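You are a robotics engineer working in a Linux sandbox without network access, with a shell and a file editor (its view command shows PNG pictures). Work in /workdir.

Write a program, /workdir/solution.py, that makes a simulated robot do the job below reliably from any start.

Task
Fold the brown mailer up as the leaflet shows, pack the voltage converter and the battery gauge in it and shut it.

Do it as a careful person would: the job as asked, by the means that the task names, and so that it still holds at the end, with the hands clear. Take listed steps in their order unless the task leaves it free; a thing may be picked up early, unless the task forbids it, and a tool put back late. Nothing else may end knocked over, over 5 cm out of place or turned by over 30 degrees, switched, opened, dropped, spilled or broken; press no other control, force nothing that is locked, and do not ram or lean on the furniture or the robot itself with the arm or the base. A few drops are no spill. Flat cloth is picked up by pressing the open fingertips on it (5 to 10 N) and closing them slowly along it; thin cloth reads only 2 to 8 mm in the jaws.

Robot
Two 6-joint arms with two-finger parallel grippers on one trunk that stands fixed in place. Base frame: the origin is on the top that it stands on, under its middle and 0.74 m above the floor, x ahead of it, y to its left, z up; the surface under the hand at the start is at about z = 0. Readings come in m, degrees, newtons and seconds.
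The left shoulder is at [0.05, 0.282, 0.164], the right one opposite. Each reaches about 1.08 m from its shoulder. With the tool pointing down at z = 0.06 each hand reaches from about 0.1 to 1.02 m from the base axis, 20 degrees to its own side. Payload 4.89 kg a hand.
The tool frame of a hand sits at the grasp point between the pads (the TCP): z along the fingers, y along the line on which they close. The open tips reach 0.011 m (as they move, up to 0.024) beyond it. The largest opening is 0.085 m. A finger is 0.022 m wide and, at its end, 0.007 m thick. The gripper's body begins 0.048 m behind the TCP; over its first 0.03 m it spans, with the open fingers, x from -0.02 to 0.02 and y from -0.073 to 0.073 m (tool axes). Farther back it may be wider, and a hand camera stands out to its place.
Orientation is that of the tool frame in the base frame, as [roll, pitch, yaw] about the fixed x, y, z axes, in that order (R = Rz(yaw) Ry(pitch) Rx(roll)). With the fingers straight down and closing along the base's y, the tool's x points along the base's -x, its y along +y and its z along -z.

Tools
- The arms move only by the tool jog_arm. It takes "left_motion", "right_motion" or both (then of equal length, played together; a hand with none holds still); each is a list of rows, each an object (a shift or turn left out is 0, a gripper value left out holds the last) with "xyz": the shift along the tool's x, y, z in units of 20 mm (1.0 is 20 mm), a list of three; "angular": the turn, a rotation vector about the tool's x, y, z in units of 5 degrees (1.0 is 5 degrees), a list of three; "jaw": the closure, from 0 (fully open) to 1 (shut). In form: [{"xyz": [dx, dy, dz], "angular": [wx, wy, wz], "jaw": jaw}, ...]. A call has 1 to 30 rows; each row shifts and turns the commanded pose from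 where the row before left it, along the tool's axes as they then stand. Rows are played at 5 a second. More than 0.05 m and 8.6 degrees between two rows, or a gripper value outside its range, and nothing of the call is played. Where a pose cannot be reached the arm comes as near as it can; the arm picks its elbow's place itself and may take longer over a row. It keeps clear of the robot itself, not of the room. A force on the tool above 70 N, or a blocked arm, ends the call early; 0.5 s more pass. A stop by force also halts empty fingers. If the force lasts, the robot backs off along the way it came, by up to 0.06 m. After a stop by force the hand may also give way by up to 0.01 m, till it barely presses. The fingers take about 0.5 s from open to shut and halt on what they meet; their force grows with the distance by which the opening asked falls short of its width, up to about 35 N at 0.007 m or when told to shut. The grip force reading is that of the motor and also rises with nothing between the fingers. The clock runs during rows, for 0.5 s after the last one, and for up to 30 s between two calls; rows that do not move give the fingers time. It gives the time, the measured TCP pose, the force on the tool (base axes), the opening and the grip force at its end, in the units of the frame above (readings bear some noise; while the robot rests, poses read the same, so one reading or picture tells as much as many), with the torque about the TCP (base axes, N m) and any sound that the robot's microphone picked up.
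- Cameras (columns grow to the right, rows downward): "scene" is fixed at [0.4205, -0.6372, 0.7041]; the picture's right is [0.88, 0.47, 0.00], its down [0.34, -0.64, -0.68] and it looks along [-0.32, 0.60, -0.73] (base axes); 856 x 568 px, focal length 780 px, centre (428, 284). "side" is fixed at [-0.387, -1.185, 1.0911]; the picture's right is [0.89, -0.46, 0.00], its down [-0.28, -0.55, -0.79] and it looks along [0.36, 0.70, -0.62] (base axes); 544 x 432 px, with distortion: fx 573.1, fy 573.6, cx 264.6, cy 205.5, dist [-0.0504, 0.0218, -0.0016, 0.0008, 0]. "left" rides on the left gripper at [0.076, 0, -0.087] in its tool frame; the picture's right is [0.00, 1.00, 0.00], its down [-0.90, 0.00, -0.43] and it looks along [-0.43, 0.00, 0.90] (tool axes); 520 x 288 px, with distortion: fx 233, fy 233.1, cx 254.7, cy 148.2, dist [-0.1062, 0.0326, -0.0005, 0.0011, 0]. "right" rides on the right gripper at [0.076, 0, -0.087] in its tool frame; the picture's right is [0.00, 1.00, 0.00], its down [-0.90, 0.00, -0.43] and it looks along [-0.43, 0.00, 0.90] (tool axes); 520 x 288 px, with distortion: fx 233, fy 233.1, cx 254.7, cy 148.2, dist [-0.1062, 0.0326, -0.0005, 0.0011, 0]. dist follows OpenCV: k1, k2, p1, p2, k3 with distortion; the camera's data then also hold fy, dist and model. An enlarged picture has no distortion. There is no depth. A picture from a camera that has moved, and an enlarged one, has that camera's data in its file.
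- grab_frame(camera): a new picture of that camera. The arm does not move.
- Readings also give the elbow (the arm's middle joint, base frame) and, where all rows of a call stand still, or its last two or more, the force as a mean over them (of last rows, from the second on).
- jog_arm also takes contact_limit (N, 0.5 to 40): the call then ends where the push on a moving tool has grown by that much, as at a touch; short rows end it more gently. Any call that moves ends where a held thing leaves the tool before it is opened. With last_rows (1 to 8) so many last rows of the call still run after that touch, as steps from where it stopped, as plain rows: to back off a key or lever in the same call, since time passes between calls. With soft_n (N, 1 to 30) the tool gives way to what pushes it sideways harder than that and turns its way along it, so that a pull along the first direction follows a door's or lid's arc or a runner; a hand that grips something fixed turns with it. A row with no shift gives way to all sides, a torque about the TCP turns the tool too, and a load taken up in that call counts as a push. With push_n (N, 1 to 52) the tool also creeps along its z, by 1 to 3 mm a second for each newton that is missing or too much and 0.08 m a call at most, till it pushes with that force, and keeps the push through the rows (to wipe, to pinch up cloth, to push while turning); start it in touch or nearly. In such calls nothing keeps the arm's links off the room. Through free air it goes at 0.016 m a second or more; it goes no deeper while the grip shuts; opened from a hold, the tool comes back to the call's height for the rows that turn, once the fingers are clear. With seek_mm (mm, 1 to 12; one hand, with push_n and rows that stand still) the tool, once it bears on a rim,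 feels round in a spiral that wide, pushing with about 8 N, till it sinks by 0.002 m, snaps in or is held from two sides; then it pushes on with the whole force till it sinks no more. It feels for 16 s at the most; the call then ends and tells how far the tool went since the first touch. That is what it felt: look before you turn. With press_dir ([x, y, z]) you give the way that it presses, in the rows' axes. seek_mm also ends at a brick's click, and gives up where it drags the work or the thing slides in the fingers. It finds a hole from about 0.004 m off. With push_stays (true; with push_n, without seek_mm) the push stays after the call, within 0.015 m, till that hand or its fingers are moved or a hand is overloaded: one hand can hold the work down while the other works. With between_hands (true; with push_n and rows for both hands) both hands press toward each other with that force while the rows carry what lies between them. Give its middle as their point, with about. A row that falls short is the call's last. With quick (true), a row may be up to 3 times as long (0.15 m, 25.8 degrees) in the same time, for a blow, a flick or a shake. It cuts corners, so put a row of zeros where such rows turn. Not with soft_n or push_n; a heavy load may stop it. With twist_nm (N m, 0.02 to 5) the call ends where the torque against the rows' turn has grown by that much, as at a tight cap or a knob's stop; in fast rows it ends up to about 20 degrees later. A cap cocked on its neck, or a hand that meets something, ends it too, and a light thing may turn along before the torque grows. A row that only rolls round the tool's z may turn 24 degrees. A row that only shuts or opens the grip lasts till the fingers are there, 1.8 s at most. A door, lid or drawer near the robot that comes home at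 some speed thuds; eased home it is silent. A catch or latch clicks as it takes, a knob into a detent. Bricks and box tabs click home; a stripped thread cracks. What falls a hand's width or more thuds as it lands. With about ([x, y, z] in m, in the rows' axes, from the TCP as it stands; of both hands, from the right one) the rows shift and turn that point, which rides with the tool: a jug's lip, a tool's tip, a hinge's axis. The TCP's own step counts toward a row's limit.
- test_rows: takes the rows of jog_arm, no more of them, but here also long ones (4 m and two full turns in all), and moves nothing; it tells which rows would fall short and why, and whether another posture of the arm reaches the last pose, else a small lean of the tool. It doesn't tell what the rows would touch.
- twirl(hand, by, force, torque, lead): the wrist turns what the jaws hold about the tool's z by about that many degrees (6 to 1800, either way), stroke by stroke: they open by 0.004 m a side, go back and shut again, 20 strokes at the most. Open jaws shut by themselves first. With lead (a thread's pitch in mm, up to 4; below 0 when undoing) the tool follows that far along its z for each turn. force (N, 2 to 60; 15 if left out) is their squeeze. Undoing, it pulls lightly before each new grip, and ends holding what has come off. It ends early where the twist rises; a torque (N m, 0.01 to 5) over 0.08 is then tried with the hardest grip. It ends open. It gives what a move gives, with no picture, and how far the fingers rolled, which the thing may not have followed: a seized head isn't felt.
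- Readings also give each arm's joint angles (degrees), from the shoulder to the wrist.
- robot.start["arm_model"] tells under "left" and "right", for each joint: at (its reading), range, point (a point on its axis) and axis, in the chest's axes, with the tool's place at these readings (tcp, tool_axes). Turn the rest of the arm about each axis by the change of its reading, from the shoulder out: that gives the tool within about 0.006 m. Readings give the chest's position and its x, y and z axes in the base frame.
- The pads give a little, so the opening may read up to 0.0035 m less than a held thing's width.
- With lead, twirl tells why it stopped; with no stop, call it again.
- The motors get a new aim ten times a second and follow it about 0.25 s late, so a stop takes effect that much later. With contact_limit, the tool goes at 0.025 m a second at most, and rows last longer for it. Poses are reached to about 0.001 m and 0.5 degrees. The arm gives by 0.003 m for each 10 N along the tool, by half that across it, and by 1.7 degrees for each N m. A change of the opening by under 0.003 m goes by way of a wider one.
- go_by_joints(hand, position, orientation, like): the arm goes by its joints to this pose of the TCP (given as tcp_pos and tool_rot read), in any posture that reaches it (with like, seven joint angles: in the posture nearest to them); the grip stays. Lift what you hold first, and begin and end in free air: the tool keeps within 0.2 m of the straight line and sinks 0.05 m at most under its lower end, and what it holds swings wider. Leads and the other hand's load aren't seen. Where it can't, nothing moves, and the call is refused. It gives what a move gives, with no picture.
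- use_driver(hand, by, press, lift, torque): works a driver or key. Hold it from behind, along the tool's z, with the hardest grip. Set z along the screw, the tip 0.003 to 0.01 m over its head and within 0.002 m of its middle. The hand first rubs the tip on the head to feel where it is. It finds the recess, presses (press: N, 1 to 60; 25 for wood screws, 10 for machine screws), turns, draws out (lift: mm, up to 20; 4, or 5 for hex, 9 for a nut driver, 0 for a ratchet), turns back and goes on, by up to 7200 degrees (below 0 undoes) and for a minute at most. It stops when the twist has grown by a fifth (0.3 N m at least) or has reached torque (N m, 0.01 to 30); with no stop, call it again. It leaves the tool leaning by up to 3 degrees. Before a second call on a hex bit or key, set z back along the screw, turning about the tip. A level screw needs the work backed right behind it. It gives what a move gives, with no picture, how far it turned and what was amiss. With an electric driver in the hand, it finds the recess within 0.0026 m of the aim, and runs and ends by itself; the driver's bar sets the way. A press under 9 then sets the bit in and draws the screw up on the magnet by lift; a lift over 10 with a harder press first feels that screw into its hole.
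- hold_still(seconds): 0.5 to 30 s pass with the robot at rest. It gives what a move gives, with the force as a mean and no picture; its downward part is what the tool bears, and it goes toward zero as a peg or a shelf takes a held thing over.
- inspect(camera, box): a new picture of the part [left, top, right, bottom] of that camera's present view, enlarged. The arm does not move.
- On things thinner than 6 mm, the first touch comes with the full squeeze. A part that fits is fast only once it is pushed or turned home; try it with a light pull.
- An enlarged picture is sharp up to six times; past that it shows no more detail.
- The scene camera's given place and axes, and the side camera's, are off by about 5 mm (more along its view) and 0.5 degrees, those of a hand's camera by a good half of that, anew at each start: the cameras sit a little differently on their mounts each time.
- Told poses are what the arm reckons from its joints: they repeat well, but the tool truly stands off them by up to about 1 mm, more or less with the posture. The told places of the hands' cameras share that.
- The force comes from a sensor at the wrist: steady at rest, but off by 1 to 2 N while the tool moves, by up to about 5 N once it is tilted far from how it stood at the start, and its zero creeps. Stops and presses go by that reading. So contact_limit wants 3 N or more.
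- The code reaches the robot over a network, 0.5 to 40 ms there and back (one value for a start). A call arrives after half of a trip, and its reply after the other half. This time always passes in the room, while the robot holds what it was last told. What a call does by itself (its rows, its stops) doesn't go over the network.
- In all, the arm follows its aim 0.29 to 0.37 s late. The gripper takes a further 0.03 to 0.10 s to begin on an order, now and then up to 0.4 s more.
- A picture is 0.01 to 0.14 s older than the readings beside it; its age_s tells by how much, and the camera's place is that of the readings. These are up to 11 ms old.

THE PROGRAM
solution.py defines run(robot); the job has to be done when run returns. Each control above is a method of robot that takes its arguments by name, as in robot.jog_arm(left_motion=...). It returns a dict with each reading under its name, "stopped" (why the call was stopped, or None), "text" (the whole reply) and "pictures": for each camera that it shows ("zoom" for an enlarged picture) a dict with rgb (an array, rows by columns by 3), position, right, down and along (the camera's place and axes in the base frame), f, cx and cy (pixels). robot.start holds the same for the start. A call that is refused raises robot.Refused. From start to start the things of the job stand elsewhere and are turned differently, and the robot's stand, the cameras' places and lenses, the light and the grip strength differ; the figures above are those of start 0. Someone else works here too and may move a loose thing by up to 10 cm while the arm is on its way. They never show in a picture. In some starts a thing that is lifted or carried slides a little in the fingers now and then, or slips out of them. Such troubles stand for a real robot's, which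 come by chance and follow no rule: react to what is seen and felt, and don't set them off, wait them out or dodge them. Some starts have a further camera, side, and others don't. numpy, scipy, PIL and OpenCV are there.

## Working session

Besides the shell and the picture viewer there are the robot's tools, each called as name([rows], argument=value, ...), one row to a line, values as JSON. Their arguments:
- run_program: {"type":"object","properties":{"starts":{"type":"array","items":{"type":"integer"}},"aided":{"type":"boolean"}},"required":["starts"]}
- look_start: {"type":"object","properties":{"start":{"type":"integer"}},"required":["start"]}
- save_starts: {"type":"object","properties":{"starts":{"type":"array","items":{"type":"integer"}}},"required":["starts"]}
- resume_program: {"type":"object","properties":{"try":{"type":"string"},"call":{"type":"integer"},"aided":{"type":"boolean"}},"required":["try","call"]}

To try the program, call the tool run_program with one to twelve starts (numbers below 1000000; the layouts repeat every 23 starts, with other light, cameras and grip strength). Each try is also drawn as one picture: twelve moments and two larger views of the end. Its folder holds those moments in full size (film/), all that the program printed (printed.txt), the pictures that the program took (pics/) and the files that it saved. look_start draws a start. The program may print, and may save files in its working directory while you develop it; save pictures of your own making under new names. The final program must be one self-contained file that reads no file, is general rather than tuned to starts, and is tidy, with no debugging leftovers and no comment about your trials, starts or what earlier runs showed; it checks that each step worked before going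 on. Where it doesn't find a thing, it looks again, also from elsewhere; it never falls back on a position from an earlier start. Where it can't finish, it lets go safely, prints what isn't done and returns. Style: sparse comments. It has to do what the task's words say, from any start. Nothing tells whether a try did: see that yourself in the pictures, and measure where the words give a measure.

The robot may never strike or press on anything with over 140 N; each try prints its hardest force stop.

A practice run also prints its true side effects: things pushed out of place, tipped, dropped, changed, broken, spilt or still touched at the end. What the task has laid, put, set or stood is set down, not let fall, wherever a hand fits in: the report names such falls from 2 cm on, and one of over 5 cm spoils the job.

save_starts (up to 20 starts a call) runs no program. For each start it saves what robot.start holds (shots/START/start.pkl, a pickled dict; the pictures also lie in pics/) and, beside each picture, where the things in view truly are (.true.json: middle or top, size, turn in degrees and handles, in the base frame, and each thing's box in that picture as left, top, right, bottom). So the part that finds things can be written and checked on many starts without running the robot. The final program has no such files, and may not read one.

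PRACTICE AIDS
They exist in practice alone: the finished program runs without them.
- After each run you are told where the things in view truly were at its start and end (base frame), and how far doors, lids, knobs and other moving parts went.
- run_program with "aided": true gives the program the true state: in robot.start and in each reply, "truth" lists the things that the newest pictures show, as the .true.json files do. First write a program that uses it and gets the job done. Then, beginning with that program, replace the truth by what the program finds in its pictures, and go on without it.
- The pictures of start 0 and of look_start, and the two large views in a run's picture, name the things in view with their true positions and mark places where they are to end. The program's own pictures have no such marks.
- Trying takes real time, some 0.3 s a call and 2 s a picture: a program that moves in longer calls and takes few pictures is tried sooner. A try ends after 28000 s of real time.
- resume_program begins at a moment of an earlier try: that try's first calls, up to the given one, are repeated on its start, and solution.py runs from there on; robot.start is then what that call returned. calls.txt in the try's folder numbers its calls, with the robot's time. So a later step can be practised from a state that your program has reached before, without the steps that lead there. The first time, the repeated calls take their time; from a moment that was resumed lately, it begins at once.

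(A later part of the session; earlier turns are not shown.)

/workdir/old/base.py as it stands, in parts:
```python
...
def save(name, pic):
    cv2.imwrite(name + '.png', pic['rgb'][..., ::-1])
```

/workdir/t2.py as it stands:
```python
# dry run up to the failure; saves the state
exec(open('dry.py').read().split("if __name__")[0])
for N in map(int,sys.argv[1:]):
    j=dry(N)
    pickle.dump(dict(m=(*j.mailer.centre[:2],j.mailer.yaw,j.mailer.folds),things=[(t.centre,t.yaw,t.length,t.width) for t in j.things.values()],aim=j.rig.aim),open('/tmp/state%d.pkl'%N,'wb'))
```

run_program(starts=[131,133,121,132,127,115,126,124,129,120])

```text
start 131: the program ran to its end; ended at 697 s after 187 calls; force stops 0; side effects: none; picture: runs/070_start131/film.png
truly, at the start (base frame, m): brown mailer middle [0.14, 0.082, 0.002], turned -101.0 degrees; voltage converter middle [0.01, -0.227, 0.008], turned 84.0 degrees; brown mailer inside top [0.144, 0.082, 0.003], turned -101.0 degrees; battery gauge middle [0.011, -0.129, 0.009], turned 178.0 degrees; mailer leaflet middle [0.496, 0.098, 0.134], turned -88.0 degrees; brown mailer tuck flap middle [0.372, 0.036, 0.002], turned to -0.1 degrees (shut 90.0, open 0.0); brown mailer left lid wing middle [0.317, 0.148, 0.002], turned to 0.0 degrees (shut 90.0, open 0.0); brown mailer lid middle [0.297, 0.051, 0.002], turned to 0.0 degrees (shut 90.0, open 0.0); brown mailer right lid wing middle [0.278, -0.046, 0.002], turned to -0.0 degrees (shut 90.0, open 0.0); brown mailer left back ear middle [0.239, 0.172, 0.002], turned to 0.0 degrees (shut 90.0, open 0.0); brown mailer back wall middle [0.22, 0.067, 0.002], turned to 0.0 degrees (shut 90.0, open 0.0)
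truly, at the end (base frame, m): brown mailer middle [0.129, 0.163, 0.002], turned -103.0 degrees; voltage converter middle [0.01, -0.227, 0.008], turned 84.0 degrees; brown mailer inside top [0.133, 0.162, 0.003], turned -103.0 degrees; battery gauge middle [0.3, -0.321, 0.009], turned 45.0 degrees
truly, parts that move: brown mailer tuck flap turns from 90 (shut) to 0 (open) degrees: -0.1 at the start, -0.1 to 0.1 on the way, 0.1 at the end; brown mailer left lid wing turns from 90 (shut) to 0 (open) degrees: 0 at the start, 0 to 0.6 on the way, 0.6 at the end; brown mailer lid turns from 90 (shut) to 0 (open) degrees: 0 at the start, 0 to 0.1 on the way, -0 at the end; brown mailer right lid wing turns from 90 (shut) to 0 (open) degrees: -0 at the start, -0 to 0.7 on the way, 0.7 at the end; brown mailer left back ear turns from 90 (shut) to 0 (open) degrees: 0 at the start, 0 to 0.6 on the way, 0.6 at the end; brown mailer back wall turns from 90 (shut) to 0 (open) degrees: 0 at the start, 0 to 0 on the way, 0 at the end; brown mailer left wall top turns from 90 (shut) to 0 (open) degrees: 0 at the start, 0 to 0 on the way, -0 at the end; brown mailer left outer wall turns from 90 (shut) to 0 (open) degrees: 0 at the start, 0 to 0.3 on the way, 0 at the end
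creasing the back wall: the hands find no room to work
creasing the back wall: the hands find no room to work
creasing the back wall: the hands find no room to work
creasing the back wall: the hands find no room to work
creasing the back wall: the hands find no room to work
creasing the back wall: the hands find no room to work
creasing the back wall: the hands find no room to work
creasing the back wall: the hands find no room to work
Stopped: creasing the back wall did not work. Not done: creasing the back wall, folding the back wall, rolling the ends, packing, bending the wings, bending the tuck flap, shutting the lid.

start 133: the program ran to its end; ended at 1477 s after 451 calls; force stops 0; side effects: none; picture: runs/070_start133/film.png
truly, at the start (base frame, m): brown mailer middle [0.142, 0.105, 0.002], turned -101.0 degrees; voltage converter middle [0.237, -0.194, 0.012], turned -164.0 degrees; brown mailer inside top [0.146, 0.105, 0.003], turned -101.0 degrees; battery gauge middle [0.008, -0.203, 0.009], turned -95.0 degrees; mailer leaflet middle [0.511, 0.023, 0.134], turned -85.0 degrees; brown mailer tuck flap middle [0.374, 0.06, 0.002], turned to -0.1 degrees (shut 90.0, open 0.0); brown mailer left lid wing middle [0.319, 0.171, 0.002], turned to 0.0 degrees (shut 90.0, open 0.0); brown mailer lid middle [0.299, 0.074, 0.002], turned to 0.0 degrees (shut 90.0, open 0.0); blue parts tray middle [0.253, -0.218, 0.006], turned -97.0 degrees; brown mailer right lid wing middle [0.28, -0.022, 0.002], turned to -0.0 degrees (shut 90.0, open 0.0); brown mailer left back ear middle [0.241, 0.195, 0.002], turned to 0.0 degrees (shut 90.0, open 0.0)
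truly, at the end (base frame, m): brown mailer middle [0.298, 0.18, 0.002], turned -112.0 degrees; voltage converter middle [0.295, 0.156, 0.011], turned -22.0 degrees; brown mailer inside top [0.302, 0.179, 0.003], turned -112.0 degrees; battery gauge middle [0.008, -0.203, 0.009], turned -95.0 degrees; brown mailer left lid wing middle [0.387, 0.25, 0.111], turned to 0.4 degrees (shut 90.0, open 0.0); brown mailer tuck flap middle [0.354, 0.158, 0.186], turned to -1.2 degrees (shut 90.0, open 0.0); brown mailer left wall top middle [0.33, 0.259, 0.061], turned to 83.8 degrees (shut 90.0, open 0.0); brown mailer left outer wall middle [0.332, 0.262, 0.031], turned to 89.5 degrees (shut 90.0, open 0.0); brown mailer lid middle [0.35, 0.159, 0.11], turned to 0.5 degrees (shut 90.0, open 0.0); brown mailer left back ear middle [0.359, 0.248, 0.031], turned to 89.4 degrees (shut 90.0, open 0.0); brown mailer left inner wall middle [0.329, 0.256, 0.033], turned to 95.5 degrees (shut 90.0, open 0.0); brown mailer left front ear middle [0.303, 0.27, 0.03], turned to 89.4 degrees (shut 90.0, open 0.0)
truly, parts that move: brown mailer tuck flap turns from 90 (shut) to 0 (open) degrees: -0.1 at the start, -1.3 to 1.3 on the way, -1.2 at the end; brown mailer left lid wing turns from 90 (shut) to 0 (open) degrees: 0 at the start, 0 to 0.5 on the way, 0.4 at the end; brown mailer lid turns from 90 (shut) to 0 (open) degrees: 0 at the start, -1.7 to 4.8 on the way, 0.5 at the end; brown mailer right lid wing turns from 90 (shut) to 0 (open) degrees: -0 at the start, -0 to 0.7 on the way, 0.4 at the end; brown mailer left back ear turns from 90 (shut) to 0 (open) degrees: 0 at the start, -53.6 to 154 on the way, 89.4 at the end; brown mailer left outer wall turns from 90 (shut)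 to 0 (open) degrees: 0 at the start, -0.1 to 90.3 on the way, 89.5 at the end; brown mailer left wall top turns from 90 (shut) to 0 (open) degrees: 0 at the start, -0.9 to 84.1 on the way, 83.8 at the end; brown mailer left inner wall turns from 90 (shut) to 0 (open) degrees: 0 at the start, -0.6 to 109.8 on the way, 95.5 at the end
packing: the hands find no room to work
packing: the hands find no room to work
packing: the hands find no room to work
packing: the hands find no room to work
packing: the hands find no room to work
packing: the hands find no room to work
Stopped: packing did not work. Not done: packing, bending the wings, bending the tuck flap, shutting the lid.

start 121: the program ran to its end; ended at 1755 s after 567 calls; force stops 0; side effects: none; picture: runs/070_start121/film.png
truly, at the start (base frame, m): brown mailer middle [0.159, 0.144, 0.002], turned -99.0 degrees; voltage converter middle [0.225, -0.22, 0.012], turned 11.0 degrees; brown mailer inside top [0.163, 0.144, 0.003], turned -99.0 degrees; battery gauge middle [0.226, -0.134, 0.009], turned 118.0 degrees; mailer leaflet middle [0.488, -0.087, 0.134], turned -98.0 degrees; brown mailer tuck flap middle [0.392, 0.108, 0.002], turned to -0.1 degrees (shut 90.0, open 0.0); brown mailer left lid wing middle [0.333, 0.217, 0.002], turned to 0.0 degrees (shut 90.0, open 0.0); brown mailer lid middle [0.317, 0.119, 0.002], turned to 0.0 degrees (shut 90.0, open 0.0); brown mailer left back ear middle [0.254, 0.238, 0.002], turned to -0.0 degrees (shut 90.0, open 0.0); brown mailer right lid wing middle [0.302, 0.022, 0.002], turned to 0.0 degrees (shut 90.0, open 0.0); brown mailer back wall middle [0.239, 0.132, 0.002], turned to 0.0 degrees (shut 90.0, open 0.0)
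truly, at the end (base frame, m): brown mailer middle [0.321, 0.127, 0.002], turned -91.0 degrees; voltage converter middle [0.322, 0.095, 0.011], turned -178.0 degrees; brown mailer inside top [0.325, 0.127, 0.003], turned -91.0 degrees; battery gauge middle [0.324, 0.154, 0.012], turned 179.0 degrees; brown mailer left wall top middle [0.323, 0.212, 0.061], turned to 85.9 degrees (shut 90.0, open 0.0); brown mailer left back ear middle [0.351, 0.212, 0.029], turned to 89.5 degrees (shut 90.0, open 0.0)
truly, parts that move: brown mailer tuck flap turns from 90 (shut) to 0 (open) degrees: -0.1 at the start, -0.6 to 121.6 on the way, 88.4 at the end; brown mailer left lid wing turns from 90 (shut) to 0 (open) degrees: 0 at the start, 0 to 157.2 on the way, 90.8 at the end; brown mailer lid turns from 90 (shut) to 0 (open) degrees: 0 at the start, -4.4 to 91.4 on the way, 91.1 at the end; brown mailer left back ear turns from 90 (shut) to 0 (open) degrees: -0 at the start, -52.4 to 153.2 on the way, 89.5 at the end; brown mailer right lid wing turns from 90 (shut) to 0 (open) degrees: 0 at the start, 0 to 157 on the way, 90.9 at the end; brown mailer back wall turns from 90 (shut) to 0 (open) degrees: 0 at the start, -0.2 to 154.4 on the way, 91.3 at the end; brown mailer left outer wall turns from 90 (shut) to 0 (open) degrees: 0 at the start, -0.2 to 90.4 on the way, 89.5 at the end; brown mailer left wall top turns from 90 (shut) to 0 (open) degrees: -0 at the start, -0 to 87.6 on the way, 85.9 at the end
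The mailer is folded, packed and shut.

start 132: the program ran to its end; ended at 1662 s after 569 calls; force stops 0; side effects: none; picture: runs/070_start132/film.png
truly, at the start (base frame, m): brown mailer middle [0.144, -0.143, 0.002], turned 92.0 degrees; voltage converter middle [0.128, 0.215, 0.012], turned 54.0 degrees; brown mailer inside top [0.14, -0.143, 0.003], turned 92.0 degrees; battery gauge middle [0.265, 0.185, 0.009], turned -56.0 degrees
truly, at the end (base frame, m): brown mailer middle [0.243, 0.014, 0.002], turned -67.0 degrees; voltage converter middle [0.237, 0.042, 0.011], turned 21.0 degrees; brown mailer inside top [0.246, 0.015, 0.003], turned -67.0 degrees; battery gauge middle [0.258, -0.011, 0.012], turned -158.0 degrees
truly, parts that move: brown mailer right inner wall turns from 90 (shut) to 0 (open) degrees: -0 at the start, -0.5 to 110.3 on the way, 95.6 at the end; brown mailer right wall top turns from 90 (shut) to 0 (open) degrees: -0 at the start, -0.9 to 84.9 on the way, 83.7 at the end; brown mailer right front ear turns from 90 (shut) to 0 (open) degrees: 0 at the start, -1.1 to 154.6 on the way, 89.4 at the end; brown mailer right outer wall turns from 90 (shut) to 0 (open) degrees: 0 at the start, -5.9 to 90.4 on the way, 89.6 at the end; brown mailer front wall turns from 90 (shut) to 0 (open) degrees: 0 at the start, 0 to 134.8 on the way, 89 at the end; brown mailer right back ear turns from 90 (shut) to 0 (open) degrees: 0 at the start, -54.8 to 159 on the way, 89.5 at the end; brown mailer left front ear turns from 90 (shut) to 0 (open) degrees: -0 at the start, -1.1 to 150 on the way, 89.4 at the end; brown mailer right lid wing turns from 90 (shut) to 0 (open) degrees: 0.1 at the start,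 0.1 to 157.9 on the way, 89 at the end
The mailer is folded, packed and shut.

start 127: the program ran to its end; ended at 1918 s after 638 calls; force stops 0; side effects: none; picture: runs/070_start127/film.png
truly, at the start (base frame, m): brown mailer middle [0.143, -0.165, 0.002], turned 104.0 degrees; voltage converter middle [0.242, 0.158, 0.008], turned 65.0 degrees; brown mailer inside top [0.139, -0.166, 0.003], turned 104.0 degrees; battery gauge middle [0.059, 0.246, 0.013], turned 22.0 degrees
truly, at the end (base frame, m): brown mailer middle [0.18, 0.044, 0.002], turned -28.0 degrees; voltage converter middle [0.158, 0.061, 0.011], turned -120.0 degrees; brown mailer inside top [0.182, 0.047, 0.003], turned -28.0 degrees; battery gauge middle [0.208, 0.036, 0.012], turned 62.0 degrees
truly, parts that move: brown mailer right inner wall turns from 90 (shut) to 0 (open) degrees: -0 at the start, -0.2 to 109.8 on the way, 98.3 at the end; brown mailer right front ear turns from 90 (shut) to 0 (open) degrees: -0 at the start, -1 to 155.2 on the way, 89.4 at the end; brown mailer right wall top turns from 90 (shut) to 0 (open) degrees: -0 at the start, -1 to 82.2 on the way, 81 at the end; brown mailer front wall turns from 90 (shut) to 0 (open) degrees: 0 at the start, 0 to 134.7 on the way, 87.8 at the end; brown mailer right outer wall turns from 90 (shut) to 0 (open) degrees: -0 at the start, -0.1 to 90.3 on the way, 89.6 at the end; brown mailer left front ear turns from 90 (shut) to 0 (open) degrees: -0 at the start, -1 to 152.3 on the way, 89.4 at the end; brown mailer right back ear turns from 90 (shut) to 0 (open) degrees: 0 at the start, -54.3 to 155.5 on the way, 89.5 at the end; brown mailer left outer wall turns from 90 (shut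) to 0 (open) degrees: -0 at the start, -0 to 90.5 on the way, 89.5 at the end
The mailer is folded, packed and shut.

start 115: the program ran to its end; ended at 1874 s after 632 calls; force stops 0; side effects: none; picture: runs/070_start115/film.png
truly, at the start (base frame, m): brown mailer middle [0.148, 0.132, 0.002], turned -64.0 degrees; voltage converter middle [0.207, -0.283, 0.012], turned 102.0 degrees; brown mailer inside top [0.151, 0.133, 0.003], turned -64.0 degrees; battery gauge middle [0.107, -0.103, 0.009], turned 23.0 degrees; brown mailer tuck flap middle [0.36, 0.235, 0.002], turned to -0.0 degrees (shut 90.0, open 0.0); mailer leaflet middle [0.51, 0.003, 0.133], turned -88.0 degrees; brown mailer lid middle [0.292, 0.202, 0.002], turned to -0.0 degrees (shut 90.0, open 0.0); brown mailer right lid wing middle [0.335, 0.113, 0.002], turned to 0.0 degrees (shut 90.0, open 0.0); brown mailer left lid wing middle [0.249, 0.29, 0.002], turned to 0.0 degrees (shut 90.0, open 0.0); brown mailer back wall middle [0.221, 0.167, 0.002], turned to -0.0 degrees (shut 90.0, open 0.0); brown mailer right back ear middle [0.266, 0.07, 0.002], turned to 0.0 degrees (shut 90.0, open 0.0); brown mailer left back ear middle [0.172, 0.263, 0.002], turned to 0.0 degrees (shut 90.0, open 0.0)
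truly, at the end (base frame, m): brown mailer middle [0.272, -0.058, 0.002], turned 110.0 degrees; voltage converter middle [0.256, -0.032, 0.011], turned 24.0 degrees; brown mailer inside top [0.268, -0.059, 0.003], turned 110.0 degrees; battery gauge middle [0.275, -0.085, 0.012], turned 20.0 degrees
truly, parts that move: brown mailer tuck flap turns from 90 (shut) to 0 (open) degrees: -0 at the start, -1 to 139.6 on the way, 88.6 at the end; brown mailer lid turns from 90 (shut) to 0 (open) degrees: -0 at the start, -4.1 to 91.4 on the way, 91 at the end; brown mailer right lid wing turns from 90 (shut) to 0 (open) degrees: 0 at the start, 0 to 153.3 on the way, 89 at the end; brown mailer left lid wing turns from 90 (shut) to 0 (open) degrees: 0 at the start, 0 to 155.2 on the way, 89.1 at the end; brown mailer back wall turns from 90 (shut) to 0 (open) degrees: -0 at the start, -0 to 154.9 on the way, 91.3 at the end; brown mailer right back ear turns from 90 (shut) to 0 (open) degrees: 0 at the start, -54.2 to 155.7 on the way, 89.5 at the end; brown mailer left back ear turns from 90 (shut) to 0 (open) degrees: 0 at the start, -54.2 to 154.8 on the way, 89.5 at the end; brown mailer left outer wall turns from 90 (shut) to 0 (open) degrees: -0 at the start, -1 to 90.4 on the way, 89.5 at the end
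rolling the ends: the wall's tab did not click home
The mailer is folded, packed and shut.

start 126: the program ran to its end; ended at 1936 s after 629 calls; force stops 0; side effects: none; picture: runs/070_start126/film.png
truly, at the start (base frame, m): brown mailer middle [0.107, -0.147, 0.002], turned 98.0 degrees; voltage converter middle [0.028, 0.278, 0.012], turned 31.0 degrees; brown mailer inside top [0.103, -0.148, 0.003], turned 98.0 degrees; battery gauge middle [0.236, 0.065, 0.009], turned 79.0 degrees
truly, at the end (base frame, m): brown mailer middle [0.228, -0.005, 0.002], turned -65.0 degrees; voltage converter middle [0.224, 0.026, 0.011], turned 19.0 degrees; brown mailer inside top [0.232, -0.003, 0.003], turned -65.0 degrees; battery gauge middle [0.245, -0.029, 0.012], turned -155.0 degrees
truly, parts that move: brown mailer right inner wall turns from 90 (shut) to 0 (open) degrees: 0 at the start, -0.4 to 110.1 on the way, 93.7 at the end; brown mailer right front ear turns from 90 (shut) to 0 (open) degrees: 0 at the start, -0.7 to 150.3 on the way, 89.4 at the end; brown mailer right wall top turns from 90 (shut) to 0 (open) degrees: 0 at the start, -1 to 86.9 on the way, 85.6 at the end; brown mailer front wall turns from 90 (shut) to 0 (open) degrees: 0 at the start, 0 to 134.6 on the way, 89.1 at the end; brown mailer right outer wall turns from 90 (shut) to 0 (open) degrees: 0 at the start, -0.1 to 90 on the way, 89.5 at the end; brown mailer left front ear turns from 90 (shut) to 0 (open) degrees: -0 at the start, -0.7 to 152.1 on the way, 89.4 at the end; brown mailer right back ear turns from 90 (shut) to 0 (open) degrees: 0 at the start, -52.1 to 158 on the way, 89.5 at the end; brown mailer left outer wall turns from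 90 (shut) to 0 (open) degrees: -0 at the start, -0 to 90.5 on the way, 89.6 at the end
The mailer is folded, packed and shut.

start 124: the program ran to its end; ended at 1544 s after 532 calls; force stops 0; side effects: none; picture: runs/070_start124/film.png
truly, at the start (base frame, m): brown mailer middle [0.188, -0.078, 0.002], turned 108.0 degrees; voltage converter middle [0.036, 0.147, 0.008], turned -115.0 degrees; brown mailer inside top [0.184, -0.079, 0.003], turned 108.0 degrees; battery gauge middle [0.095, 0.259, 0.013], turned -106.0 degrees; brown mailer left front ear middle [0.297, -0.156, 0.002], turned to -0.0 degrees (shut 90.0, open 0.0); brown mailer front wall middle [0.265, -0.053, 0.002], turned to 0.0 degrees (shut 90.0, open 0.0); brass thumb nut middle [0.115, 0.962, 0.11], turned 90.0 degrees; burnt brushplate middle [0.1, 0.81, 0.008], turned 102.0 degrees; brown mailer left wall top middle [0.235, -0.222, 0.002], turned to -0.0 degrees (shut 90.0, open 0.0); brown mailer left outer wall middle [0.225, -0.19, 0.002], turned to -0.0 degrees (shut 90.0, open 0.0); brown mailer left inner wall middle [0.244, -0.252, 0.002], turned to -0.0 degrees (shut 90.0, open 0.0); brown mailer right front ear middle [0.231, 0.049, 0.002], turned to -0.0 degrees (shut 90.0, open 0.0); motor end cover middle [0.115, 1.0, 0.092], turned 90.0 degrees
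truly, at the end (base frame, m): brown mailer middle [0.27, 0.009, 0.002], turned -67.0 degrees; voltage converter middle [0.261, 0.043, 0.011], turned -163.0 degrees; brown mailer inside top [0.273, 0.01, 0.003], turned -67.0 degrees; battery gauge middle [0.284, -0.014, 0.012], turned -156.0 degrees
truly, parts that move: brown mailer left front ear turns from 90 (shut) to 0 (open) degrees: -0 at the start, -0.5 to 153.7 on the way, 89.4 at the end; brown mailer front wall turns from 90 (shut) to 0 (open) degrees: 0 at the start, 0 to 134.5 on the way, 89.1 at the end; brown mailer left wall top turns from 90 (shut) to 0 (open) degrees: -0 at the start, -0 to 86.2 on the way, 84.5 at the end; brown mailer left outer wall turns from 90 (shut) to 0 (open) degrees: -0 at the start, -0 to 90.5 on the way, 89.6 at the end; brown mailer left inner wall turns from 90 (shut) to 0 (open) degrees: -0 at the start, -0 to 111.1 on the way, 94.8 at the end; brown mailer right front ear turns from 90 (shut) to 0 (open) degrees: -0 at the start, -0.5 to 153.8 on the way, 89.4 at the end; brown mailer right inner wall turns from 90 (shut) to 0 (open) degrees: -0 at the start, -0.5 to 109.4 on the way, 95.4 at the end; brown mailer right wall top turns from 90 (shut) to 0 (open) degrees: -0 at the start, -1 to 84.7 on the way, 83.8 at the end
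The mailer is folded, packed and shut.

start 129: the program ran to its end; ended at 1477 s after 496 calls; force stops 0; side effects: none; picture: runs/070_start129/film.png
truly, at the start (base frame, m): brown mailer middle [0.28, -0.08, 0.002], turned 88.0 degrees; voltage converter middle [0.043, 0.15, 0.008], turned 25.0 degrees; brown mailer inside top [0.276, -0.079, 0.003], turned 88.0 degrees; battery gauge middle [0.346, 0.107, 0.011], turned 119.0 degrees; brown mailer left front ear middle [0.357, -0.189, 0.002], turned to -0.0 degrees (shut 90.0, open 0.0); brown mailer right front ear middle [0.363, 0.026, 0.002], turned to -0.0 degrees (shut 90.0, open 0.0); brown mailer right inner wall middle [0.285, 0.103, 0.002], turned to 0.0 degrees (shut 90.0, open 0.0); brown mailer front wall middle [0.361, -0.082, 0.002], turned to 0.0 degrees (shut 90.0, open 0.0); brown mailer right wall top middle [0.284, 0.071, 0.002], turned to -0.0 degrees (shut 90.0, open 0.0); brown mailer left inner wall middle [0.275, -0.262, 0.002], turned to 0.0 degrees (shut 90.0, open 0.0); brown mailer left wall top middle [0.276, -0.23, 0.002], turned to 0.0 degrees (shut 90.0, open 0.0); brown mailer left outer wall middle [0.277, -0.198, 0.002], turned to -0.0 degrees (shut 90.0, open 0.0); brown mailer right outer wall middle [0.283, 0.038, 0.002], turned to -0.0 degrees (shut 90.0, open 0.0)
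truly, at the end (base frame, m): brown mailer middle [0.321, 0.002, 0.002], turned -65.0 degrees; voltage converter middle [0.315, 0.029, 0.011], turned 24.0 degrees; brown mailer inside top [0.325, 0.003, 0.003], turned -65.0 degrees; battery gauge middle [0.338, -0.021, 0.012], turned -155.0 degrees
truly, parts that move: brown mailer left front ear turns from 90 (shut) to 0 (open) degrees: -0 at the start, -2.1 to 153.7 on the way, 89.4 at the end; brown mailer right front ear turns from 90 (shut) to 0 (open) degrees: -0 at the start, -2.1 to 151.8 on the way, 89.4 at the end; brown mailer right inner wall turns from 90 (shut) to 0 (open) degrees: 0 at the start, -0.5 to 110 on the way, 88.4 at the end; brown mailer front wall turns from 90 (shut) to 0 (open) degrees: 0 at the start, 0 to 135.5 on the way, 88.6 at the end; brown mailer right wall top turns from 90 (shut) to 0 (open) degrees: -0 at the start, -1 to 92.6 on the way, 90.9 at the end; brown mailer left inner wall turns from 90 (shut) to 0 (open) degrees: 0 at the start, 0 to 109.9 on the way, 91.1 at the end; brown mailer left wall top turns from 90 (shut) to 0 (open) degrees: 0 at the start, 0 to 88.2 on the way, 88.2 at the end; brown mailer left outer wall turns from 90 (shut) to 0 (open) degrees: -0 at the start, -0 to 90.5 on the way, 89.5 at the end
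The mailer is folded, packed and shut.

start 120: the program ran to its end; ended at 1826 s after 616 calls; force stops 0; side effects: none; picture: runs/070_start120/film.png
truly, at the start (base frame, m): brown mailer middle [0.195, -0.178, 0.002], turned 114.0 degrees; voltage converter middle [0.213, 0.263, 0.012], turned -37.0 degrees; brown mailer inside top [0.191, -0.179, 0.003], turned 114.0 degrees; battery gauge middle [0.166, 0.088, 0.009], turned -56.0 degrees; brown mailer left front ear middle [0.311, -0.244, 0.002], turned to -0.0 degrees (shut 90.0, open 0.0); brown mailer left inner wall middle [0.268, -0.345, 0.002], turned to -0.0 degrees (shut 90.0, open 0.0); brown mailer left wall top middle [0.255, -0.316, 0.002], turned to -0.0 degrees (shut 90.0, open 0.0); brown mailer left outer wall middle [0.242, -0.286, 0.002], turned to -0.0 degrees (shut 90.0, open 0.0); brown mailer front wall middle [0.269, -0.145, 0.002], turned to 0.0 degrees (shut 90.0, open 0.0)
truly, at the end (base frame, m): brown mailer middle [0.329, -0.187, 0.002], turned -90.0 degrees; brown mailer inside top [0.333, -0.187, 0.003], turned -90.0 degrees; battery gauge middle [0.335, -0.214, 0.012], turned 0.0 degrees; brown mailer right wall top middle [0.329, -0.272, 0.061], turned to 82.5 degrees (shut 90.0, open 0.0); brown mailer right back ear middle [0.358, -0.272, 0.03], turned to 89.4 degrees (shut 90.0, open 0.0); brown mailer right lid wing middle [0.331, -0.264, 0.037], turned to 89.0 degrees (shut 90.0, open 0.0); brown mailer right outer wall middle [0.329, -0.275, 0.031], turned to 89.6 degrees (shut 90.0, open 0.0); brown mailer right inner wall middle [0.329, -0.268, 0.033], turned to 96.7 degrees (shut 90.0, open 0.0); brown mailer right front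 ear middle [0.3, -0.272, 0.029], turned to 89.5 degrees (shut 90.0, open 0.0); brown mailer lid middle [0.331, -0.187, 0.058], turned to 92.8 degrees (shut 90.0, open 0.0)
truly, parts that move: brown mailer left front ear turns from 90 (shut) to 0 (open) degrees: -0 at the start, -0.3 to 154.2 on the way, 89.5 at the end; brown mailer left inner wall turns from 90 (shut) to 0 (open) degrees: -0 at the start, -0 to 109.7 on the way, 97.1 at the end; brown mailer left wall top turns from 90 (shut) to 0 (open) degrees: -0 at the start, -0 to 83.3 on the way, 82.1 at the end; brown mailer left outer wall turns from 90 (shut) to 0 (open) degrees: -0 at the start, -11.5 to 90.5 on the way, 89.6 at the end; brown mailer front wall turns from 90 (shut) to 0 (open) degrees: 0 at the start, 0 to 134.3 on the way, 90.6 at the end; brown mailer right inner wall turns from 90 (shut) to 0 (open) degrees: -0 at the start, -0 to 110.7 on the way, 96.7 at the end; brown mailer right front ear turns from 90 (shut) to 0 (open) degrees: -0 at the start, -0.3 to 154.3 on the way, 89.5 at the end; brown mailer right outer wall turns from 90 (shut) to 0 (open) degrees: -0 at the start, -0.2 to 90.4 on the way, 89.6 at the end
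The mailer is folded, packed and shut.
```

```bash
cd /workdir; cat /tmp/dA /tmp/dB | cut -c1-420; tail -n1 /tmp/o16 | cut -c1-500; pgrep -f t2.py; python3 - <<'E'
from PIL import Image
ims=[Image.open('runs/070_start%d/film.png'%n) for n in (121,132,127,115,126,124,129,120)]
out=Image.new('RGB',(4*480,2*300))
for k,im in enumerate(ims): out.paste(im.crop((0,600,640,1000)).resize((480,300)),(k%4*480,k//4*300))
out.save('/tmp/ends.png')
E
ls runs/070_start131 runs/070_start131/pics | tr '\n' ' '; tail -5 runs/070_start131/calls.txt | cut -c1-300
```

```text
12 (14,-16,104) | clpl [l (24,28)] | prwa L020 | fowa R-20 | frbl | crwa ->l(22,-5,204) L-18 | fowa L-17 | roen ->r(26,-15,89) L+17.4.0.1.0.0.6 ->l(23,-6,224) L-13.0.0.0.0.0.0 | papa L07 [l (25,-4)] [l (24,30)] L06 [l (22,-8)] | bewi L-16 ->l(22,3,214) R+13 | befl ->l(22,10,184) R-12 | shli ->l(20,8,169) R-8 R-11 cpu 93 t 1175
6 (16,14,-99) | clpl [l (28,-34)] | prwa L012 | fowa L+13 | frbl | crwa ->l(13,11,-84) L-10 | fowa ->r(19,7,-44) R+8 | roen ->l(29,14,71) R-15.0.3.0.0.0.0 ->l(35,15,241) R+15.0.1.0.0.0.0 | papa R06 [l (36,17)] L06 [l (34,13)] | bewi R+16 L-16 | befl ->l(31,8,276) R+14 | shli R+7 R+15 cpu 435 t 1089
1 (22,-12,110) | clpl | prwa L019 | fowa L-20 | frbl | crwa ->l(26,-6,135) L-12 | fowa ->l(28,-4,190) L-12 | roen ->l(27,-5,230) L-12.4.0.0.0.0.6 ->l(26,5,290) R+12.4.0.0.0.0.6 | papa L07 [l (25,7)] L06 [r (27,2)] | bewi R+16 ->l(26,2,265) L-16 | befl R+14 | shli R+7 L-15 cpu 265 t 1010
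4 (16,-12,92) | clpl | prwa L019 | fowa R-20 | frbl | crwa ->r(21,-18,2) L+20 | fowa ->r(21,-11,-78) R+20 | roen ->r(23,-7,-128) L-10.4.0.0.0.0.6 ->r(22,4,-63) R+15.4.0.0.0.0.6 | papa L06 [l (21,7)] L04 [l (24,2)] | bewi R+16 ->r(23,-1,-83) L-16 | befl L-14 | shli R+7 R+15 cpu 311 t 1060
10 (20,-8,76) | clpl | prwa L020 | fowa L+20 | frbl | crwa L+20 | fowa ->l(24,-14,6) L+14 | roen ->l(26,-13,91) L+14.0.0.1.0.0.0 ->l(24,-4,236) L-18.4.0.0.0.0.6 | papa L04 [l (26,-3)] L06 [l (23,-7)] | bewi L-16 ->l(24,5,236) R+16 | befl ->l(23,2,266) R+14 | shli R+7 L-12 cpu 251 t 1070
13 (15,-16,55) | clpl [l (24,28)] | prwa R019 | fowa L+13 | frbl | crwa ->r(14,-15,35) L+19 | fowa ->r(19,-9,-75) L-19 | roen ->r(19,-9,-90) ->r(25,-18,-260) L+16.0.1.1.0.2.0 ->l(22,-4,-130) L-13.4.0.0.0.0.6 | papa L07 [l (21,-6)] L06 [l (24,-2)] | bewi L-16 ->l(24,3,-110) R+16 | befl ->l(24,-2,-100) R+14 | shli R+7 R+12 cpu 402 t 1174
19 (16,-11,118) | clpl [l (24,28)] | prwa L019 | fowa L-15 | frbl | crwa ->l(22,-4,198) L-14 | fowa ->l(22,-5,198) L-15 | roen ->l(24,-5,238) L-10.4.0.0.0.0.6 ->r(24,3,308) R+18.0.0.0.0.0.0 | papa [l (20,24)] L07 [l (22,5)] ->r(21,2,328) L06 [l (23,1)] | bewi R+16 ->l(23,-4,328) L-14 | befl ->l(23,-4,358) L+14 | shli L+8 L+12 cpu 221 t 1187
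21 (10,-16,107) | clpl | prwa L019 | fowa L+15 | frbl | crwa ->l(23,-16,27) L+20 | fowa ->r(21,-11,-58) L-16 | roen ->r(21,-11,-73) ->r(21,-9,-93) ->r(26,-15,-263) L+15.0.1.1.0.0.0 ->l(27,14,-273) R-14.0.0.1.0.0.0 | papa L06 [l (27,12)] L04 [l (27,17)] | bewi R-16 ->l(19,13,-323) L+16 | befl ->l(19,11,-338) L+12 | shli ->l(22,5,-278) L+8 L+15 cpu 194 t 1253
0 (15,13,-64) | clpl [l (30,-34)] | prwa L09 | fowa L-10 | frbl | crwa ->l(15,11,-54) L-11 | fowa ->r(19,7,-24) R+11 | roen ->l(26,17,81) R-15.0.1.1.0.0.0 ->l(31,-14,106) L+18.0.2.0.0.0.0 | papa [r (34,-28)] R07 [r (30,-12)] ->l(33,-14,91) L06 [r (32,-17)] | bewi L+16 ->l(32,-9,111) R-16 | befl ->l(30,-3,111) L+14 | shli L+8 L+12 cpu 427 t 1144
2 (16,-8,74) | clpl | prwa R020 | fowa R-20 | frbl | crwa L+17 | fowa ->l(24,-7,209) L-20 | roen ->l(29,4,284) R+15.4.0.0.0.0.6 ->l(28,2,224) L-15.0.0.1.0.0.0 | papa [l (26,30)] L07 [r (26,-0)] ->l(26,5,254) R06 [r (27,7)] | bewi R+16 L-10 | befl ->l(24,5,274) R+14 | shli L-8 L-15 cpu 445 t 1096
3 (23,-2,69) | clpl [l (28,28)] | prwa L020 | fowa L+20 | frbl | crwa ->l(24,-2,69) R-11 | fowa ->l(31,-9,94) R-11 | roen ->l(30,-17,104) L+18.0.1.0.0.0.0 ->l(27,-6,239) L-15.4.0.0.0.0.6 | papa L07 [l (26,-8)] [l (26,30)] L06 [l (28,-4)] | bewi L-16 ->l(29,-1,249) R+16 | befl R+14 | shli R+8 L+15 cpu 317 t 1059
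8 (14,-19,109) | clpl [l (26,30)] | prwa L020 | fowa R+4 | frbl | crwa ->l(29,-16,69) R-20 | fowa ->l(27,-14,-6) L+20 | roen ->l(27,-9,69) L+13.4.3.0.2.0.6 ->l(29,14,74) R-15.0.3.1.0.0.0 | papa L06 [l (29,16)] ->l(29,11,94) L06 [l (29,8)] | bewi R-16 ->l(29,11,64) L+16 | befl ->l(29,7,69) R-14 | shli L+8 L+15 cpu 272 t 1199
15 (18,-7,110) | clpl [l (28,30)] | prwa L019 | fowa L-20 | frbl | crwa ->l(26,-2,140) L-20 | fowa ->l(28,-4,205) L-19 | roen ->l(25,-5,240) L-14.4.0.0.0.0.6 ->l(29,5,285) R+18.4.0.0.0.0.6 | papa L04 [l (28,7)] L06 [l (30,2)] | bewi R+16 L-10 | befl R+14 | shli L-8 R+15 cpu 294 t 998
20 (18,-10,58) | clpl | prwa L020 | fowa R+20 | frbl | crwa L+19 | fowa ->l(26,-15,3) L+16 | roen ->l(30,-11,78) L+15.0.3.1.0.0.0 ->l(27,-10,218) L-11.4.0.1.0.0.6 | papa R07 [r (25,-12)] [l (28,30)] L06 [l (29,-8)] | bewi L-16 ->l(28,0,248) R+16 | befl ->l(30,-4,253) R+14 | shli R+8 R+15 cpu 178 t 1058
22 (15,-10,94) | clpl [l (26,30)] | prwa L019 | fowa R-15 | frbl | crwa ->l(30,-14,79) R-14 | fowa ->l(22,-11,-1) L+13 | roen ->l(29,-10,69) L+12.4.3.0.2.0.6 ->l(27,9,109) R-12.4.3.1.2.0.6 | papa ->l(24,7,114) L04 [l (25,4)] L06 [l (22,9)] | bewi R-16 ->l(24,-3,119) L+16 | befl ->l(24,-3,114) L+14 | shli L+8 L+15 cpu 163 t 1127
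16 (14,8,-101) | clpl [r (30,-32)] | prwa ->l(12,17,-101) L015 | fowa L+15 | frbl | crwa ->l(14,15,-96) ->l(13,12,-81) L-7 | fowa ->l(13,8,-81) ->l(13,2,-81) ->l(19,-3,-146) R+9 | roen ->l(21,8,-66) R+3.6.0.1.0.0.11 ->l(30,14,69) R-12.4.3.0.0.2.6 | papa R06 [r (29,12)] R06 [r (31,17)] | bewi R-16 L+13 | befl ->l(23,12,84) R-14 | shli ->l(25,10,79) R-8 L+15 cpu 717 t 1229
runs/070_start131: calls.txt film film.png pics printed.txt solution.py  runs/070_start131/pics: 000_left.json 000_left.png 000_right.json 000_right.png 000_scene.json 000_scene.png 000_side.json 000_side.png 004_left.json 004_left.png 006_left.json 006_left.png 009_left.json 009_left.png 013_right.json 013_right.png 015_right.json 015_right.png 018_right.json 018_right.png 022_left.json 022_left.png 027_right.json 027_right.png 033_right.json 033_right.png 050_left.json 050_left.png 058_left.json 058_left.png 062_right.json 062_right.png 066_left.json 066_left.png 069_left.json 069_left.png 071_left.json 071_left.png 077_right.json 077_right.png 079_right.json 079_right.png 081_right.json 081_right.png 089_right.json 089_right.png 114_left.json 114_left.png 119_right.json 119_right.png 127_right.json 127_right.png 142_left.json 142_left.png 148_right.json 148_right.png 154_left.json 154_left.png 158_right.json 158_right.png 162_left.json 162_left.png 167_right.json 167_right.png 172_left.json 172_left.png 175_right.json 175_right.png 179_left.json 179_left.png 184_right.json 184_right.png 190_left.json 190_left.png 195_right.json 195_right.png 199_left.json 199_left.png 203_right.json 203_right.png 209_left.json 209_left.png 213_right.json 213_right.png 218_left.json 218_left.png 223_right.json 223_right.png 183 689.7 s jog_arm
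184 690.5 s jog_arm
185 690.6 s grab_frame
186 696.6 s jog_arm
187 697.4 s jog_arm
```

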